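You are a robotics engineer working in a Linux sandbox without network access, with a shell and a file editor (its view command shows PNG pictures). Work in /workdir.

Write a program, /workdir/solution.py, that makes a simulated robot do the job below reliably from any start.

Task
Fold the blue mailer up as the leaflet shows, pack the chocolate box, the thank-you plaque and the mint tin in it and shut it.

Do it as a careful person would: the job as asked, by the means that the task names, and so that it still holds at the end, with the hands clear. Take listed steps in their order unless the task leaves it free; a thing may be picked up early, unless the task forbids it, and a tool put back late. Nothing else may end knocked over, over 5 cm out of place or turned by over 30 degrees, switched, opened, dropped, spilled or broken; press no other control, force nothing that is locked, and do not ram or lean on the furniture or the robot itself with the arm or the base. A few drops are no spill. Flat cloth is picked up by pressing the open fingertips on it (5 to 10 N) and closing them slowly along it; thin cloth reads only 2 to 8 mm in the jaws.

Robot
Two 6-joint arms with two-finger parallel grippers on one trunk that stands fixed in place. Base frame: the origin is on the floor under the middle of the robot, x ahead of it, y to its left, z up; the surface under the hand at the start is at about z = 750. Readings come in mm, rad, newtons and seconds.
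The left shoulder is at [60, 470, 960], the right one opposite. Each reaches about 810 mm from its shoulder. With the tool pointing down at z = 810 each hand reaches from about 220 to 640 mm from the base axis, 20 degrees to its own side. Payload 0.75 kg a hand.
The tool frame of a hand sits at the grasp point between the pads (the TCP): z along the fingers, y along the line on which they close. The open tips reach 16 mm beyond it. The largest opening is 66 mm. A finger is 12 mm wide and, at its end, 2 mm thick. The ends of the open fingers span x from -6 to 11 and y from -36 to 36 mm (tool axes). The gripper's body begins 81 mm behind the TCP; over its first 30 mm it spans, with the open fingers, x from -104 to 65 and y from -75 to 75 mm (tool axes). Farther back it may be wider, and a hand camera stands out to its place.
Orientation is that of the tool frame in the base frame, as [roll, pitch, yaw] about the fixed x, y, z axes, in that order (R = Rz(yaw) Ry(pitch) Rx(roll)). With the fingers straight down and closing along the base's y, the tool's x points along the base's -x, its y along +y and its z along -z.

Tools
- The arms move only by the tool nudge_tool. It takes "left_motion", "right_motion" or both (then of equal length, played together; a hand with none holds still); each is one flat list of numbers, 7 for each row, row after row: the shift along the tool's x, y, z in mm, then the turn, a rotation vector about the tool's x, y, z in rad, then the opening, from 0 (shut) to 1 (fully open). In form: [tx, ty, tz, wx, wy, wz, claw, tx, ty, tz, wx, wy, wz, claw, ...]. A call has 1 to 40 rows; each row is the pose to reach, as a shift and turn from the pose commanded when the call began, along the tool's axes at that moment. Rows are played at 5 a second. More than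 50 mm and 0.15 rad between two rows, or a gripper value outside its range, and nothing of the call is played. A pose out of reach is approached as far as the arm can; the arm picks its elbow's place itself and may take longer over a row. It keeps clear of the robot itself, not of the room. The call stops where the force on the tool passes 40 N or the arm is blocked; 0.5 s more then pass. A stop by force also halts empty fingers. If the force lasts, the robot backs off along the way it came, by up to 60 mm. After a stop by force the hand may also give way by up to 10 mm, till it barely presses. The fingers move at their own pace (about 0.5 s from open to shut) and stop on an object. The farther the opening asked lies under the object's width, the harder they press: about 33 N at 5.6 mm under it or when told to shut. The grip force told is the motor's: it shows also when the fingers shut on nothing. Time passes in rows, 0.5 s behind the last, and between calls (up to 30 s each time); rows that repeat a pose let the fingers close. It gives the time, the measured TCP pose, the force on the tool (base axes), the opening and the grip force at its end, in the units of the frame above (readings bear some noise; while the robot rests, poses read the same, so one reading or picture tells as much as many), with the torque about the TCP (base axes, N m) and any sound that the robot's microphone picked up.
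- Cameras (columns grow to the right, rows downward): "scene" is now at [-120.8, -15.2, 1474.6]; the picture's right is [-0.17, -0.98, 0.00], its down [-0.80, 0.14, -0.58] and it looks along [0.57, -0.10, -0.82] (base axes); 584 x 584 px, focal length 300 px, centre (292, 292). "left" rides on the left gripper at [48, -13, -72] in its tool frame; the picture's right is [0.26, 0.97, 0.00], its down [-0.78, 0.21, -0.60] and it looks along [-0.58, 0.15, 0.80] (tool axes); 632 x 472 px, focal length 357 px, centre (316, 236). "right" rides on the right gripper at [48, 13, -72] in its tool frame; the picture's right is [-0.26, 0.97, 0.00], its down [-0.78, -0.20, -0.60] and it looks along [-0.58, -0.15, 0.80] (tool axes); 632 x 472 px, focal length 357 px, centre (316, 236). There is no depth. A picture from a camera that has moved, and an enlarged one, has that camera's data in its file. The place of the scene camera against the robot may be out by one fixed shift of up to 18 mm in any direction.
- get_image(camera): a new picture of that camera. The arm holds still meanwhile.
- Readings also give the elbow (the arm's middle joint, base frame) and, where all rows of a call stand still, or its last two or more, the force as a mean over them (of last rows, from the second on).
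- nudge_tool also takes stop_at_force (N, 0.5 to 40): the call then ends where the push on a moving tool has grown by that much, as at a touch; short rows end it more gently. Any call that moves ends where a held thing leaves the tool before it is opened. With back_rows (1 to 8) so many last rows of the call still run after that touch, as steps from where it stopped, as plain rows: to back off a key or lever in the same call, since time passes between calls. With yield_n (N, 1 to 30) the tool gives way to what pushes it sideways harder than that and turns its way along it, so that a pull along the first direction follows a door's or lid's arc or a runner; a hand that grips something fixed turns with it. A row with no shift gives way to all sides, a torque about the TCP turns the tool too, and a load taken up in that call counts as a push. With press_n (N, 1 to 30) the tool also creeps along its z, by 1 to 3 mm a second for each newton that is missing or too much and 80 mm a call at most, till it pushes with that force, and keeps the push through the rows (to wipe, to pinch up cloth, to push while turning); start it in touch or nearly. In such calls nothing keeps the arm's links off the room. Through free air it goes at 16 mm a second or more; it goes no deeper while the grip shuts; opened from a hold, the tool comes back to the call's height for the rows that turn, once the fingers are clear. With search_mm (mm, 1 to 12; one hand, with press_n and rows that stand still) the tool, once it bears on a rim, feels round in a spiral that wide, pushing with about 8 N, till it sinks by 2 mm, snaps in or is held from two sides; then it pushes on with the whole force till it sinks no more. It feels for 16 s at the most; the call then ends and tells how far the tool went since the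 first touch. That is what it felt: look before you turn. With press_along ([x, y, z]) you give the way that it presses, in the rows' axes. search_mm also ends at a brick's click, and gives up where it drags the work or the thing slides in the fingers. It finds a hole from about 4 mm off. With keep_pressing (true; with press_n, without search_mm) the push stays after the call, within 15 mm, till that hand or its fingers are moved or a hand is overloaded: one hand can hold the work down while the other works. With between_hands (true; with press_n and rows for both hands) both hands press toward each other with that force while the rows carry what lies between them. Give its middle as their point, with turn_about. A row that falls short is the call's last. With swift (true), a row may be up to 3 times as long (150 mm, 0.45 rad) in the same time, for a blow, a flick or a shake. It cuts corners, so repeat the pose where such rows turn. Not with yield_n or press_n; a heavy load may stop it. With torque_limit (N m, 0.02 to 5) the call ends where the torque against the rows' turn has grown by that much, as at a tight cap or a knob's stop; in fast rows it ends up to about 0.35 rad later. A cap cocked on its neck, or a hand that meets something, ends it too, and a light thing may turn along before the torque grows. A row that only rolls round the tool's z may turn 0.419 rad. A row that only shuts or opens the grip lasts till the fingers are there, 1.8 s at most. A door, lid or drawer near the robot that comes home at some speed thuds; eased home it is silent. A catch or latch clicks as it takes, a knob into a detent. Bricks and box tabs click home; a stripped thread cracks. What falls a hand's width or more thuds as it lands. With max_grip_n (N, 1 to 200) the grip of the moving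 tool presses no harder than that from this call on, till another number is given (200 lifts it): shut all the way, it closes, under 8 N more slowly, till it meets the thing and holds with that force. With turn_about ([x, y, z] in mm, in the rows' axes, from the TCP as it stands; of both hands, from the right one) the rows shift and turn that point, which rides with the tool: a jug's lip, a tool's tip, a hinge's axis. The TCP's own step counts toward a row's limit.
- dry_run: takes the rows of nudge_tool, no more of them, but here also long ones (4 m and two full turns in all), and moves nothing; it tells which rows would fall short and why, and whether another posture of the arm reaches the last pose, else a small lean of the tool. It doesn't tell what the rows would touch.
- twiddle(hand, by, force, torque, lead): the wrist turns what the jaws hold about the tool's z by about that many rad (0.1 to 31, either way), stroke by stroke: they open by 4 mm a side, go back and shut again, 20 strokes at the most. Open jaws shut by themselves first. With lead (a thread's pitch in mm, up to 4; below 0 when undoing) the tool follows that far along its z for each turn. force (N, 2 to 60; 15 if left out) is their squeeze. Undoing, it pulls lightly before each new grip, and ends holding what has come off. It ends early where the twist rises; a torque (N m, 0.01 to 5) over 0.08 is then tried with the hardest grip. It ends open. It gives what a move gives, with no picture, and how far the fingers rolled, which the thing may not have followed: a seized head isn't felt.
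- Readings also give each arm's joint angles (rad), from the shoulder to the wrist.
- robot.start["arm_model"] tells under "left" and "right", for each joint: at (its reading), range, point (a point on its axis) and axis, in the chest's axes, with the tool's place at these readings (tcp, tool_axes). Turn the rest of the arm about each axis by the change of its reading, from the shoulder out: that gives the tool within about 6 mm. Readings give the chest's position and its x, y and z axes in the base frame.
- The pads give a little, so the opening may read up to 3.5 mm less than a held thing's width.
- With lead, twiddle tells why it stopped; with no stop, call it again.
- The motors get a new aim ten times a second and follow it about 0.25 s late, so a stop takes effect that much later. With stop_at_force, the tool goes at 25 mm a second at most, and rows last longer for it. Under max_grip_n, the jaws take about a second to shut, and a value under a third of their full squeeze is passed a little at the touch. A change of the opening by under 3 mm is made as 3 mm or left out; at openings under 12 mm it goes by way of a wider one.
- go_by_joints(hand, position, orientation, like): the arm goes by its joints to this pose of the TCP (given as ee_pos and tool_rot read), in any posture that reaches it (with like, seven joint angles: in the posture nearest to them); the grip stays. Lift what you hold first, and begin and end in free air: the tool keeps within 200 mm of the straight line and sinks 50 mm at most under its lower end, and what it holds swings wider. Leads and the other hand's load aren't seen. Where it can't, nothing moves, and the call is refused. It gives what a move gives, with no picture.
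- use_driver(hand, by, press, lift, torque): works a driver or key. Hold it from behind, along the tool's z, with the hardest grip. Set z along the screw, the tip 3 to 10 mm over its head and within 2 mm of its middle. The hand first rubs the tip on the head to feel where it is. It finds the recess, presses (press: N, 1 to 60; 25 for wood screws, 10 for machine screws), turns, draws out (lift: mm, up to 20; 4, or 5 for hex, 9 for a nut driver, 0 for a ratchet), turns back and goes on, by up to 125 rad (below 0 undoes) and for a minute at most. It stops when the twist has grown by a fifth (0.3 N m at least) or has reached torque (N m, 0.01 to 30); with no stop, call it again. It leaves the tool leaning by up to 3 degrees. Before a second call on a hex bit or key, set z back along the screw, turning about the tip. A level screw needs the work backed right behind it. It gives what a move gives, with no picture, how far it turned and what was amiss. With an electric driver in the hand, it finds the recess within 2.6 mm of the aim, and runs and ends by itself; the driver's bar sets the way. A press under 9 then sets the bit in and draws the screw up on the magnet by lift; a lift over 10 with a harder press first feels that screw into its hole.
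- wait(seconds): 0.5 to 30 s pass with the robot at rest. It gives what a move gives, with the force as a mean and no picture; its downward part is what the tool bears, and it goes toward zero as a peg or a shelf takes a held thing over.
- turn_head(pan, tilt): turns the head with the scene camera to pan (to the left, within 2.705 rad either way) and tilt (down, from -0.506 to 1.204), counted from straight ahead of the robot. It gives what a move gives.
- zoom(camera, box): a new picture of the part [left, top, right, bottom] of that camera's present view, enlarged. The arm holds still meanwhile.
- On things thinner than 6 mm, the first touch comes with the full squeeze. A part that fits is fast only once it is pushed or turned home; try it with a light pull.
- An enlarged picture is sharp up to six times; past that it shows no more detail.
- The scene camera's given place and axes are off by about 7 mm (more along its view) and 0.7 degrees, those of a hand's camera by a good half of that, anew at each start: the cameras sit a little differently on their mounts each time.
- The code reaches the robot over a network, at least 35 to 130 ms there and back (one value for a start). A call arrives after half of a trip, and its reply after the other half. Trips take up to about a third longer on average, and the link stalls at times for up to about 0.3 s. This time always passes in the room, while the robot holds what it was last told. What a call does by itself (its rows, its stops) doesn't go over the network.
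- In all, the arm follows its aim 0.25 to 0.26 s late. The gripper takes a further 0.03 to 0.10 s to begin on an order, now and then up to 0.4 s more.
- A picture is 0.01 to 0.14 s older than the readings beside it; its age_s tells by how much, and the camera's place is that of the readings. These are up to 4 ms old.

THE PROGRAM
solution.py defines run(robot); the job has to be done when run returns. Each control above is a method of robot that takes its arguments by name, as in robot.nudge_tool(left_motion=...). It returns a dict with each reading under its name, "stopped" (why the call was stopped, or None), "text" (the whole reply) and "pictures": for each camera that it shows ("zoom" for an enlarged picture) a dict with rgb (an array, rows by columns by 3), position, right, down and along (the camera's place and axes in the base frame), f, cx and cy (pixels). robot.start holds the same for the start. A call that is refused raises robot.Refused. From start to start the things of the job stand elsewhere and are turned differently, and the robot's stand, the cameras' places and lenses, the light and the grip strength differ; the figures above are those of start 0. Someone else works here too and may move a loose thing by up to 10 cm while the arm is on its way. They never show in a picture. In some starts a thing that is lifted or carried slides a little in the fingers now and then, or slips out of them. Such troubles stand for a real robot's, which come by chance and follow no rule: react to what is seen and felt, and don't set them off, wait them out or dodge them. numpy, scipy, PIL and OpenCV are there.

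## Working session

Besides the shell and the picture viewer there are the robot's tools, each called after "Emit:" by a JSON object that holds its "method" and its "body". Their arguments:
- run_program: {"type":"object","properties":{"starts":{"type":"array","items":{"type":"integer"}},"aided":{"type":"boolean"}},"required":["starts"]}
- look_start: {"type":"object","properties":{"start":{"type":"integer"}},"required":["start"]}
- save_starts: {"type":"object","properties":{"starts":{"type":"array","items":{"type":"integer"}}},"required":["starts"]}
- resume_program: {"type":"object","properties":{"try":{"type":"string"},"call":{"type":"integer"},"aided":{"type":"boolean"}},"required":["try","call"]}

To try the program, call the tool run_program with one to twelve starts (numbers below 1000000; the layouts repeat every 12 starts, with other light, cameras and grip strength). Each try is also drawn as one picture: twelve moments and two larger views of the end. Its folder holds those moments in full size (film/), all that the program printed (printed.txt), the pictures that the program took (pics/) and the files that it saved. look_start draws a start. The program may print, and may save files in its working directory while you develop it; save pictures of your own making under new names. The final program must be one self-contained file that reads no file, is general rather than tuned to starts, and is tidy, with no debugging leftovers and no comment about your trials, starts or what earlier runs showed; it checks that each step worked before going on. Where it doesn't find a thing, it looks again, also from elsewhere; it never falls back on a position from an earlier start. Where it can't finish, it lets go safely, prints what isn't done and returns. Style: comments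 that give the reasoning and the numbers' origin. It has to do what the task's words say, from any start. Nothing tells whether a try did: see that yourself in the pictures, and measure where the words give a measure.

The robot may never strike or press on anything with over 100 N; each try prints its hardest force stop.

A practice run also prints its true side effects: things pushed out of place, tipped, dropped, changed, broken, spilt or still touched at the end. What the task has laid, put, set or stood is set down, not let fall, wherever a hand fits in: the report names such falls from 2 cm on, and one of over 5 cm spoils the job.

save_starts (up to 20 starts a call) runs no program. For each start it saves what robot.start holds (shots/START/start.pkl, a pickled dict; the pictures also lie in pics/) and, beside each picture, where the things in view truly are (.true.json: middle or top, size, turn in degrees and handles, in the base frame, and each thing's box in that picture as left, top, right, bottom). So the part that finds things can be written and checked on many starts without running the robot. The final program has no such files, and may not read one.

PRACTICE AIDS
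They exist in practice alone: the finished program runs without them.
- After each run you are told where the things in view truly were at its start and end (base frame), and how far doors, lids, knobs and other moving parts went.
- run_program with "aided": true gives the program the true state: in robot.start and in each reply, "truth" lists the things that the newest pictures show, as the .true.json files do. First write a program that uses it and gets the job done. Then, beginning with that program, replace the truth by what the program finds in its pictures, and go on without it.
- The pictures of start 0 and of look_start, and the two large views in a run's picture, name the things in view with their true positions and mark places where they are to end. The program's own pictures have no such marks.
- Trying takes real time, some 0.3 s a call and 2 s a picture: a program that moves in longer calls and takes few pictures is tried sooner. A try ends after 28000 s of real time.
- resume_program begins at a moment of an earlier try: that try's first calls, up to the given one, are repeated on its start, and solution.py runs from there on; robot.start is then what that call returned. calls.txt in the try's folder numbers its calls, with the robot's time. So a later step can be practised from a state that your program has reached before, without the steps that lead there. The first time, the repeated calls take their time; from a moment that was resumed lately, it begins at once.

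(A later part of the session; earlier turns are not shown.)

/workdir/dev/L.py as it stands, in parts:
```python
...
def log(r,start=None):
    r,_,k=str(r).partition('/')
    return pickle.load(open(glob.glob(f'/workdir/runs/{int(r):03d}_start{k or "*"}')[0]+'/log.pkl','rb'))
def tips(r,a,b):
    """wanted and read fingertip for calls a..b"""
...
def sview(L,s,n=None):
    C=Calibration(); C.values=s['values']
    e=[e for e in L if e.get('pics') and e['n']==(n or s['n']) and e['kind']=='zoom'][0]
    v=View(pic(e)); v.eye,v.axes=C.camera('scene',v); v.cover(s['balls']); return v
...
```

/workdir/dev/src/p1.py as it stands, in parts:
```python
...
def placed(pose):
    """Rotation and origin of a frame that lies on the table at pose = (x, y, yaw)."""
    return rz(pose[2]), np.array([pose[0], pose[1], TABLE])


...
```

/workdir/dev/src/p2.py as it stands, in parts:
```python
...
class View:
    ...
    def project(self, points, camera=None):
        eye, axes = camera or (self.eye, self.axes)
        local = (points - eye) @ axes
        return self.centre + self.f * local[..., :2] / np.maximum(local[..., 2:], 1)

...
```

View /tmp/m.png

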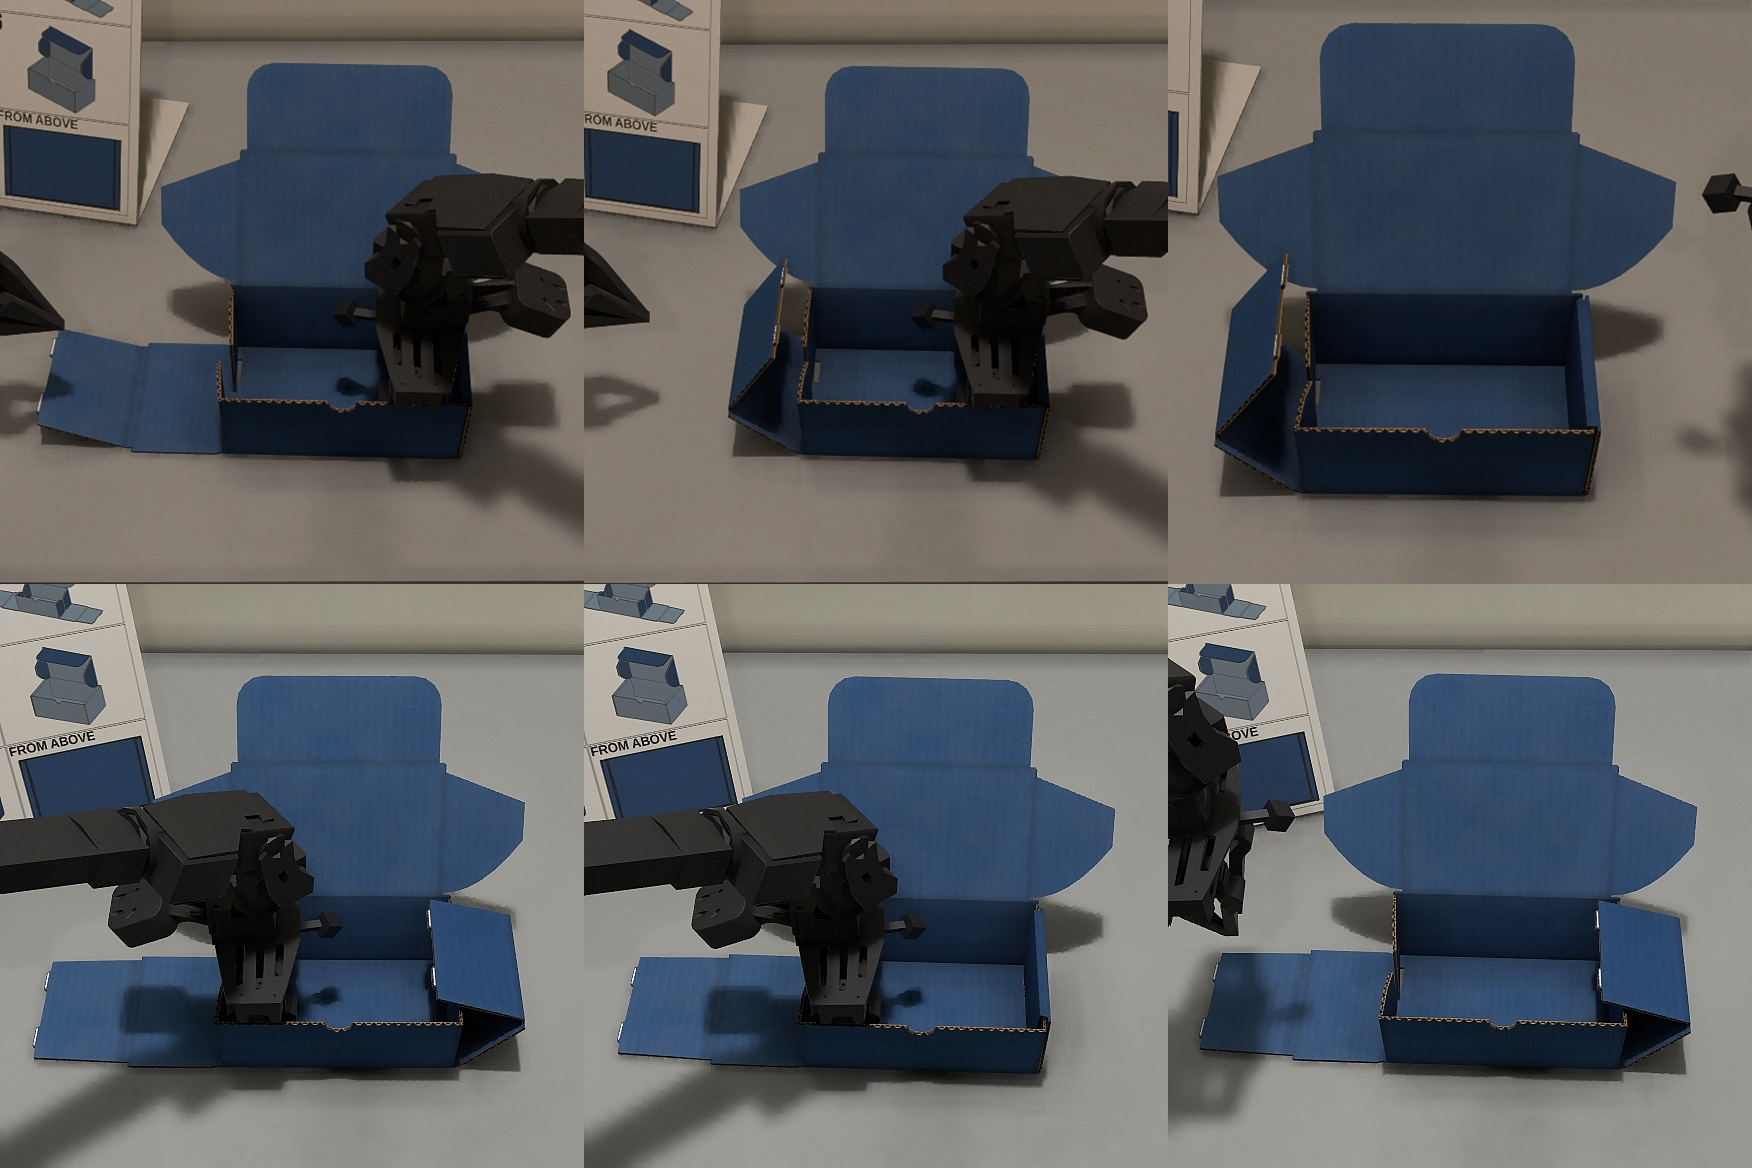

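```bash
cd /workdir && cat > /tmp/a.py <<'E'
exec(open('dev/L.py').read())
SH = lambda n: ''.join(w[0] for w in n.split()) if n != 'lid' else 'lid'
for r,a,b in (('73/6',140,340),('73/7',140,290),('73/1',240,330),('73/4',210,292)):
    L=log(r); print(r)
    for e in L:
        if e['kind']=='survey' and a<=e['n']<=b and e['outs']: print(e['n'],*[f'{SH(k)}={v:.0f}' for k,v in e['fresh'].items() if abs(v)>1])
L=log('73/7')
for e in L:
    if 'r' in e and 279<e['n']<287 and 'right_ee_pos' in e['r']: print(e['n'],e['r']['right_ee_pos'],e['r']['right_contact_force'])
E
python3 /tmp/a.py; ls dev; ls runs/073_start6 runs/073_start6/pics | head -20
```

```text
73/6
144 rw=18
158 rw=7 lbe=-40 fw=1 rbe=-40 bw=89
171 rw=7 lfe=-16 rfe=-16 rbe=-39
199 bw=82 fw=84 lfe=96 rfe=-16 rbe=-39 lid=-28 lbe=-39
205 bw=83 fw=84 lbe=93 lfe=96 rfe=-16 rbe=-39
228 fw=84 bw=83 lfe=96 lbe=93 rfe=93 lid=-30 rbe=-39
234 fw=84 bw=83 lfe=96 lbe=93 rbe=93 rfe=93 rw=7
258 lfe=95 lbe=93 fw=84 bw=83 riw=19 row=47 rw=6 lid=-29
270 lfe=95 lbe=93 fw=84 bw=83 rwt=79 rw=6 row=90 riw=100
306 riw=91 row=90 rfe=90 rbe=90 rwt=88 fw=90 bw=85 liw=22 lwt=-1 lid=-35
319 riw=91 row=90 rbe=90 rwt=88 fw=89 bw=85 lwt=49 liw=29 low=45 lid=-35
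323 lwt=48 liw=29 rwt=88 low=48 rw=6 row=90 lbe=93 rfe=90 lfe=96 riw=91
339 lwt=48 liw=29 rwt=88 low=50 rw=6 row=90 rfe=90 lbe=93 riw=91 lfe=96
73/7
145 rw=19
159 rw=9 lbe=-32 fw=1 rbe=-32 bw=87
172 rfe=-12 lfe=-12 rw=8 lbe=-32
199 fw=83 bw=80 lfe=94 rfe=-12 rbe=-32 lbe=-32 lid=-27
205 fw=83 bw=81 lbe=94 lfe=94 rfe=-12 rbe=-32
228 fw=84 bw=81 lfe=94 lbe=94 rfe=94 rbe=-32 lid=-30
234 fw=84 bw=82 lfe=94 lbe=94 rbe=94 rfe=94 rw=8
257 lfe=94 lbe=94 fw=84 bw=81 rwt=47 riw=23 row=47 rw=8
268 lfe=94 lbe=94 fw=84 bw=82 rwt=46 riw=66 row=50 rw=8
279 lfe=94 lbe=94 fw=83 bw=82 rwt=69 rw=8 row=90 rbe=90
73/1
242 fw=85 bw=84 lfe=97 lbe=95 rfe=96 lid=-35 rbe=-44
248 fw=85 bw=86 lfe=97 lbe=95 rbe=93 rfe=96 rw=16
272 lfe=97 lbe=95 fw=86 bw=85 rwt=53 riw=21 row=47 rw=16
284 lfe=97 lbe=95 fw=85 bw=85 rwt=78 rw=16 row=90 lid=-34
319 riw=90 row=90 rfe=90 rbe=90 rwt=89 fw=88 bw=87 lwt=54 liw=20 low=46 lid=-40
329 riw=90 row=90 rfe=90 rbe=90 rwt=89 fw=89 bw=87 lwt=81 liw=99 lid=-38
73/4
210 fw=84 bw=83 lfe=95 lbe=93 rfe=95 lid=-32 rbe=-39
216 fw=84 bw=84 lfe=95 lbe=93 rbe=95 rfe=95 rw=10
240 lfe=95 lbe=93 fw=84 bw=84 rwt=51 riw=23 row=46 rw=10
248 lfe=94 lbe=93 fw=87 bw=85 rwt=80 rw=10 riw=99 row=90
284 riw=90 row=90 rfe=90 rbe=90 rwt=89 fw=88 bw=86 lwt=54 liw=20 low=47 lid=-37
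292 riw=90 row=90 rfe=90 rbe=90 rwt=89 fw=89 bw=86 lwt=81 liw=98 lid=-36
280 [383.6, -105.1, 845.5] [-4.6, -2.9, 4.0]
281 [381.6, -101.5, 835.6] [-2.9, 0.5, 16.6]
282 [381.6, -100.8, 835.1] [-0.5, 4.0, 18.3]
283 [381.6, -100.4, 834.6] [2.1, 5.5, 23.3]
284 [381.9, -257.1, 871.6] [-0.9, 0.1, -4.9]
286 [378.9, -107.5, 846.4] [-2.9, -2.2, 4.6]
L.py
base0.py
build.py
cal2.pkl
col.py
dry.py
dry2.py
ed.py
forces.py
geom.py
jerr.py
kin.py
lib.py
lidopt.py
lidsim.py
mk.py
mont.py
mot0.py
mot1.py
rect.py
resurvey.py
sag.py
src
tail.py
tips.py
vis0.py
work.pkl
runs/073_start6:
calls.txt
dev.txt
film
film.png
log.pkl
pics
printed.txt
solution.py

runs/073_start6/pics:
000_left.json
000_left.png
000_right.json
000_right.png
000_scene.json
000_scene.png
007_scene.json
007_scene.png
008_zoom.json
```

```bash
cd /workdir && cat > /tmp/a.py <<'E'
exec(open('dev/L.py').read())
for r in ('70/0','70/1','70/4','70/5','73/1','73/4','73/6','73/7'):
    L=log(r); step=None; txt=open(glob.glob(f'runs/0{r.split("/")[0]}_start{r.split("/")[1]}')[0]+'/dev.txt').read().split('\n')
    clicks={int(l.split()[0]):l.count('click') for l in txt if 'heard' in l}
    out=''; fr={}
    for e in L:
        if e['kind']=='state':
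            step=e['step']
            if 'roll' in step or 'click' in step: out+=f"\n{r} {step[:14]} fw{fr.get('front wall',0):.0f} bw{fr.get('back wall',0):.0f}:"
        elif e['kind']=='survey':
            fr.update(e['fresh'])
            if step and 'roll' in step and e['outs']: h=step.split()[3]; out+=f" top={e['fresh'].get(h+' wall top',0):.0f}"
        elif step and ('roll' in step or 'click' in step) and e['kind']=='nudge_tool':
            h='left' if 'left' in step else 'right'; q,w,f,F=e['arms'][h]
            if w==0 and e['r'][h+'_width']>3: out+=f" {e['r'][h+'_width']}"
            if e['n'] in clicks: out+=' *'*clicks[e['n']]
    print(out)
L=log('73/7'); s=[s for s in L if s['kind']=='survey' and s['n']>110][1]; v=sview(L,s); R,o=placed(s['pose'])
U,V=np.meshgrid(np.arange(70,-70,-.2),np.arange(110,75,-.2),indexing='ij'); P=np.stack([U,V,0*U+2.8],-1).reshape(-1,3)@R.T+o
px=v.project(P).reshape(*U.shape,2).astype(np.float32)-.5; a=cv2.remap(v.rgb.astype(np.uint8),px[...,0],px[...,1],cv2.INTER_CUBIC)
U,V=np.meshgrid(np.arange(70,-70,-.2),np.arange(265,230,-.2),indexing='ij'); P=np.stack([U,V,0*U+2.8],-1).reshape(-1,3)@R.T+o
px=v.project(P).reshape(*U.shape,2).astype(np.float32)-.5; b=cv2.remap(v.rgb.astype(np.uint8),px[...,0],px[...,1],cv2.INTER_CUBIC)
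cv2.imwrite('/tmp/m.png',np.hstack([b,a])[...,::-1])
E
python3 /tmp/a.py
```

```text
70/0 roll in the ri fw84 bw83: 13.2 13.0 9.0 9.0 9.0 9.0 top=78
70/0 click the righ fw84 bw83: * *
70/0 roll in the le fw88 bw85: 8.6 8.6 8.6 8.6 8.6 8.8 top=80
70/0 click the left fw88 bw85: * *Traceback (most recent call last):
  File "/tmp/a.py", line 11, in <module>
    fr.update(e['fresh'])
              ~^^^^^^^^^
KeyError: 'fresh'
```

View /tmp/m.png

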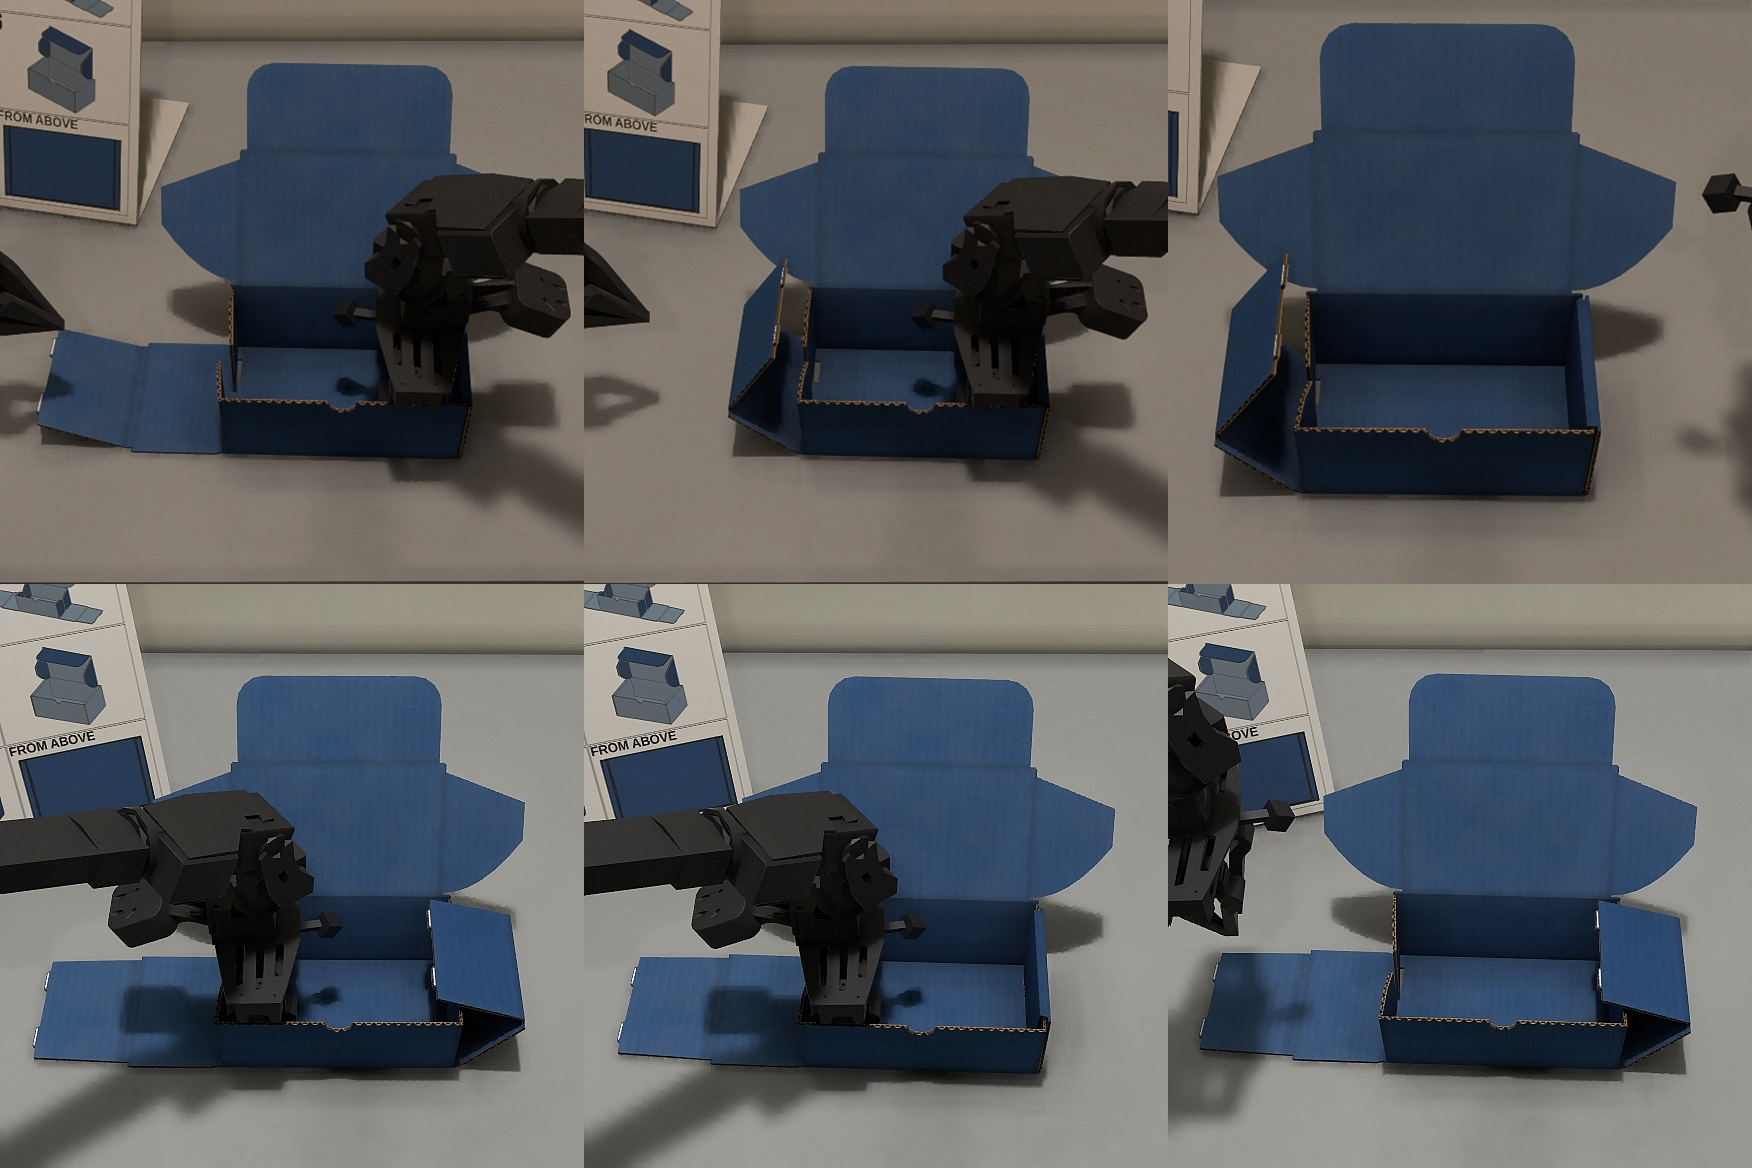

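```bash
cd /workdir && sed -i "s/fr.update(e\['fresh'\])/e.setdefault('fresh',e['ta']); fr.update(e['fresh'])/" /tmp/a.py && python3 /tmp/a.py
```

```text
70/0 roll in the ri fw84 bw83: 13.2 13.0 9.0 9.0 9.0 9.0 top=78
70/0 click the righ fw84 bw83: * *
70/0 roll in the le fw88 bw85: 8.6 8.6 8.6 8.6 8.6 8.8 top=80
70/0 click the left fw88 bw85: * *


70/4 roll in the ri fw84 bw81: 8.6 8.6 8.6 8.6 8.6 8.6 top=69
70/4 click the righ fw84 bw82:
70/4 click the righ fw84 bw82: 9.0 9.0 9.2 9.2 9.2 9.2 * *
70/4 roll in the le fw88 bw84: 8.8 9.2 9.2 * * 9.0 top=80
70/4 click the left fw89 bw84:

70/5 roll in the ri fw84 bw84: 11.1 9.2 * * top=80
70/5 click the righ fw87 bw86:
70/5 roll in the le fw88 bw87: 12.8 12.9 8.7 8.7 8.7 8.7 8.7 top=80
70/5 click the left fw88 bw86: * *

73/1 roll in the ri fw86 bw85: 12.9 13.0 8.7 8.7 8.7 8.7 top=78
73/1 click the righ fw85 bw85: * *
73/1 roll in the le fw88 bw87: 13.2 13.3 10.0 9.2 * * top=81
73/1 click the left fw89 bw87:

73/4 roll in the ri fw84 bw84: 8.6 9.0 * * top=80
73/4 click the righ fw87 bw85:
73/4 roll in the le fw88 bw86: 8.8 8.8 * * top=81
73/4 click the left fw89 bw86:

73/6 roll in the ri fw84 bw83: 13.3 13.5 9.1 9.1 9.1 9.1 top=79
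73/6 click the righ fw84 bw83: * *
73/6 roll in the le fw89 bw85: top=48
73/6 roll in the le fw89 bw85: top=48
73/6 roll in the le fw89 bw85: top=48
73/6 roll in the le fw89 bw85: top=48

73/7 roll in the ri fw84 bw81: 12.5 10.6 8.8 8.6 8.8 8.6 top=46
73/7 roll in the ri fw84 bw82: 9.0 9.0 9.0 9.0 9.2 9.0 top=69
73/7 click the righ fw83 bw82:
73/7 click the righ fw84 bw83:
73/7 click the righ fw84 bw83:
73/7 click the righ fw84 bw83:
```

```bash
cd /workdir && cat dev/build.py | head -40; cat dev/ed.py; sed -n '/^class Sighting/,/^def table_colour/p' dev/src/p2.py; python3 - <<'E'
exec(open('dev/L.py').read())
tips('73/7',145,159)
for e in log('73/7'):
    if 'r' in e and 150<e['n']<158 and 'right_ee_pos' in e['r']: print(e['n'],e['kind'],e['r']['right_ee_pos'],e['r']['right_contact_force'],e['r']['left_contact_force'])
E
```

```text
"""python3 dev/build.py final | [key=value ...] [from=run[/start]:call]  (opts: loud truth peek until extra)"""
import sys,glob,pickle
src=''.join(open(f).read() for f in sorted(glob.glob('/workdir/dev/src/p*.py')))
if sys.argv[1:]!=['final']:
    opt=dict((a.split('=')+[1])[:2] for a in sys.argv[1:]); state=None
    if 'from' in opt:
        r,n=opt['from'].split(':'); r,_,k=r.partition('/'); d=glob.glob(f'/workdir/runs/{int(r):03d}_start{k or "*"}')[0]
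        S=[e for e in pickle.load(open(d+'/log.pkl','rb')) if e['kind']=='state' and (e['n']==int(n) if n.isdigit() else n in e['step'])]
        state=S[0]['state']; print(d,S[0]['n'],S[0]['step'])
    src+=f'\nOPT={opt!r}\nSTATE={state!r}\n'+open('/workdir/dev/tail.py').read()+(open(opt['extra']).read() if 'extra' in opt else '')
open('/workdir/solution.py','w').write(src); compile(src,'s','exec')
p1,p2,p3,p4=(f'/workdir/dev/src/p{k}.py' for k in (1,2,3,4))
def sub(f,a,b):
    s=open(f).read(); assert s.count(a)==1,(a,s.count(a)); open(f,'w').write(s.replace(a,b))
def cut(f,a,z,b):
    """replace from a up to (not including) z"""
    s=open(f).read(); assert s.count(a)==1,(a,s.count(a)); i=s.index(a); j=s.index(z,i+1); open(f,'w').write(s[:i]+b+s[j:])
class Sighting:
    """Finds the mailer's pose and fold angles in a view from the scene camera."""

    def __init__(self, view, near):
        self.view, self.scale = view, view.pixels_per_mm(placed(near)[1])
        # The votes are counted in cells of about 1.5 mm; what is hidden abstains.
        self.cell = max(1, round(1.5 * self.scale))
        rows, columns = (np.arange(n // self.cell) for n in view.blue.shape)
        pixels = (grid(rows, columns)[:, ::-1] + 0.5) * self.cell
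        vote = np.where(view.unseen(view.on_level(pixels, TABLE)), 0, view.sample(view.vote, pixels))
        self.vote = (vote.reshape(len(rows), -1) * (self.cell / self.scale)**2).astype(np.float32)

    def silhouette(self, frames):
        mask = np.zeros(self.vote.shape, np.uint8)
        for name, (rot, origin) in frames.items():
            corners = self.view.project(PANELS[name].outline @ rot.T[:2] + origin) / self.cell - 0.5
            cv2.fillConvexPoly(mask, np.round(16 * corners).astype(np.int32), 1, shift=4)
        return mask

    def score(self, pose, angles, names=PANELS):
        """High where the silhouette covers the blue and no more, and the named panels' rims lie on edges."""
        frames, reach = panel_frames(pose, angles), 2.5 * self.scale
        edges = Edges(self.view, frames, reach, names)
        return ((self.vote * self.silhouette(frames)).sum() / 15
                + (1.5 - 0.5 * np.abs(edges.offset) / reach).sum() - 0.5 * len(edges.expected))

    def search(self, pose, angles, span, turn):
        """The pose within span mm and turn degrees at which the silhouette fits best."""
        for span, turn in ((span, turn), (span / 4, turn / 4)):
            margin = int(span * self.scale / self.cell) + 1
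            vote, best = np.pad(self.vote, margin), []
            for yaw in pose[2] + np.linspace(-turn, turn, 13):
                mask = self.silhouette(panel_frames((*pose[:2], yaw), angles)).astype(np.float32)
                _, score, _, corner = cv2.minMaxLoc(cv2.matchTemplate(vote, mask, cv2.TM_CCORR))
                best.append((score, corner, yaw))
            _, corner, yaw = max(best)
            pixel = self.view.project(placed(pose)[1]) + (np.array(corner) - margin) * self.cell
            pose = np.r_[self.view.on_level(pixel[None], TABLE)[0, :2], yaw]
        return pose

    def scan(self, pose, angles, name, low, high):
        """The best angle for one fold."""
        def best(candidates):
            return max(candidates, key=lambda angle: self.score(pose, {**angles, name: angle}, carried(name)))

        return best(best(np.arange(low, high + 0.1, 3)) + np.array([0, -1, 1, -2, 2]))

    def fit(self, pose, angles, free, reaches=(8, 4, 2.5)):
        """Refines the pose and the free fold angles on the edges within reaches (mm) of the rims."""
        def changed(x):
            return pose + x[:3], {**angles, **{name: angles[name] + d for name, d in zip(free, x[3:])}}

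        for reach in reaches:
            edges = Edges(self.view, panel_frames(pose, angles), reach * self.scale)
            pose, angles = changed(robust_fit(lambda x: edges.misfit(panel_frames(*changed(x))),
                                              [20, 20, 10] + [2] * len(free), reach * self.scale / 3))
        return pose, angles

    def measure(self, pose, angles, doubts):
        """Score, pose and angles, from a guess and the range of each fold that is in doubt."""
        angles = dict(angles)
        for span, turn in ((160, 48), (12, 4)):
            pose = self.search(pose, angles, span, turn)
            pose, _ = self.fit(pose, angles, [], (8, 4))
            for name, (low, high) in doubts.items():
                angles[name] = self.scan(pose, angles, name, low, high)
            angles.update(dict.fromkeys(locked(angles), 90.0))
        pose, angles = self.fit(pose, angles, [name for name in angles if name not in locked(angles)
                                               and (abs(angles[name]) > 5 or name in doubts)])
        return self.score(pose, angles), pose, angles

    def agreement(self, pose, angles, reach):
        """The share of the silhouette in view that is blue, and of its rims that show within reach mm."""
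        frames = panel_frames(pose, angles)
        vote = self.vote[(self.silhouette(frames) > 0) & (self.vote != 0)]
        found, expected = Edges(self.view, frames, reach * self.scale).support()
        return (vote > 0).sum() / max(len(vote), 1), found / max(expected, 40)


def locked(angles):
    """The folds that are held square: a rolled side with its ears and, once both are rolled, the other walls."""
    rolled = [hand for hand in HANDS if angles[f'{hand} outer wall'] > 80]
    return [name for name in PANELS if name.split()[0] in rolled and 'wing' not in name
            or name in ('front wall', 'back wall') and len(rolled) == 2]


def carried(name):
    """A panel and those that hang on it."""
    return [name] + [below for child, panel in PANELS.items() if panel.parent == name for below in carried(child)]


def table_colour(view):
146 l [-43.  35.  45.] miss [-0.4  1.7 -5.6] [ 0.3  0.3 -0.1] F [0. 0. 0.] w 0 0.0
146 r [ 145. -223.   50.] miss [ 0.3  0.1 -2.6] [ 0.   0.3 -0.5] F [0. 0. 0.] w 66 66.0
147 r [ 148. -148.   10.] miss [ 0.8 -0.6 -0.6] [-0.2  0.1  0.2] F [0. 0. 0.] w 66 66.0
148 l [-43.  35.  19.] miss [-0.   2.7 -4.4] [ 0.6  0.3 -0.1] F [0. 0. 0.] w 0 0.0
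149 l [-43.  35.   3.] miss [-1.8  2.  -0.1] [-0.5  1.2  1.8] F [  0.   0. -11.] w 0 0.0
150 r [ 33. -74.  95.] miss [ 1.6 -4.8 -2. ] [-0.7 -0.   0.4] F [-2.  0. -1.] w 66 66.0
151 r [ 33. -74.  95.] miss [ 2.2 -5.2 -0.1] [-0.1 -0.4  0.7] F [-2.  0. -1.] w 0 2.9
152 r [ -0. -74.  76.] miss [ 4.3 -7.3  2.7] [-0.4 -3.1  1.6] F [-1.  0. -5.] w 0 3.5
153 r [ -8. -74.  65.] miss [ 4.6 -8.2  2.8] [-0.9 -2.9  1.5] F [ 0.  0. -9.] w 0 3.3
154 r [-11. -74.  61.] miss [ 3.5 -8.7  1.4] [-1.  -2.4  1.6] F [  0.   0. -10.] w 0 3.3
155 l [-43.  35.   3.] miss [-0.2  0.8 -0.2] [-1.1  1.2  2.1] F [  0.   0. -11.] w 0 0.0
155 r [-11. -74.  61.] miss [-0.9 -9.6 -9.5] [-2.  -1.6  1.6] F [  0.   0. -10.] w 0 3.3
156 r [ 70. -74.  95.] miss [ 5.  -7.6 -2.2] [-0.4 -0.5 -0.4] F [0. 0. 0.] w 0 3.7
157 r [ 100. -230.  130.] miss [2.  0.5 0.7] [ 0.  -0.1 -0. ] F [0. 0. 0.] w 66 66.0
158 l [-50. 120.  70.] miss [0.3 1.4 0.8] [-0.1  0.3  0.1] F [0. 0. 0.] w 0 0.0
151 nudge_tool [433.6, -115.2, 853.7] [-5.1, -7.2, 5.2] [-2.4, 8.3, 22.5]
152 nudge_tool [402.2, -119.1, 836.5] [-1.8, -10.1, 14.2] [-5.1, 9.2, 23.3]
153 nudge_tool [395.0, -120.4, 825.7] [-3.3, -10.4, 22.0] [-3.5, 8.0, 22.7]
154 nudge_tool [391.2, -121.0, 819.8] [-4.7, -10.4, 24.0] [-4.0, 9.0, 22.9]
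155 wait [386.8, -122.1, 809.0] [-0.9, -5.7, 10.9] [-4.2, 8.6, 24.4]
156 nudge_tool [476.1, -115.6, 852.2] [-8.0, -6.2, 1.4] [-3.0, 6.3, 22.9]
157 nudge_tool [509.7, -261.7, 889.8] [-8.4, -0.2, 2.2] [-3.6, 7.1, 23.4]
```

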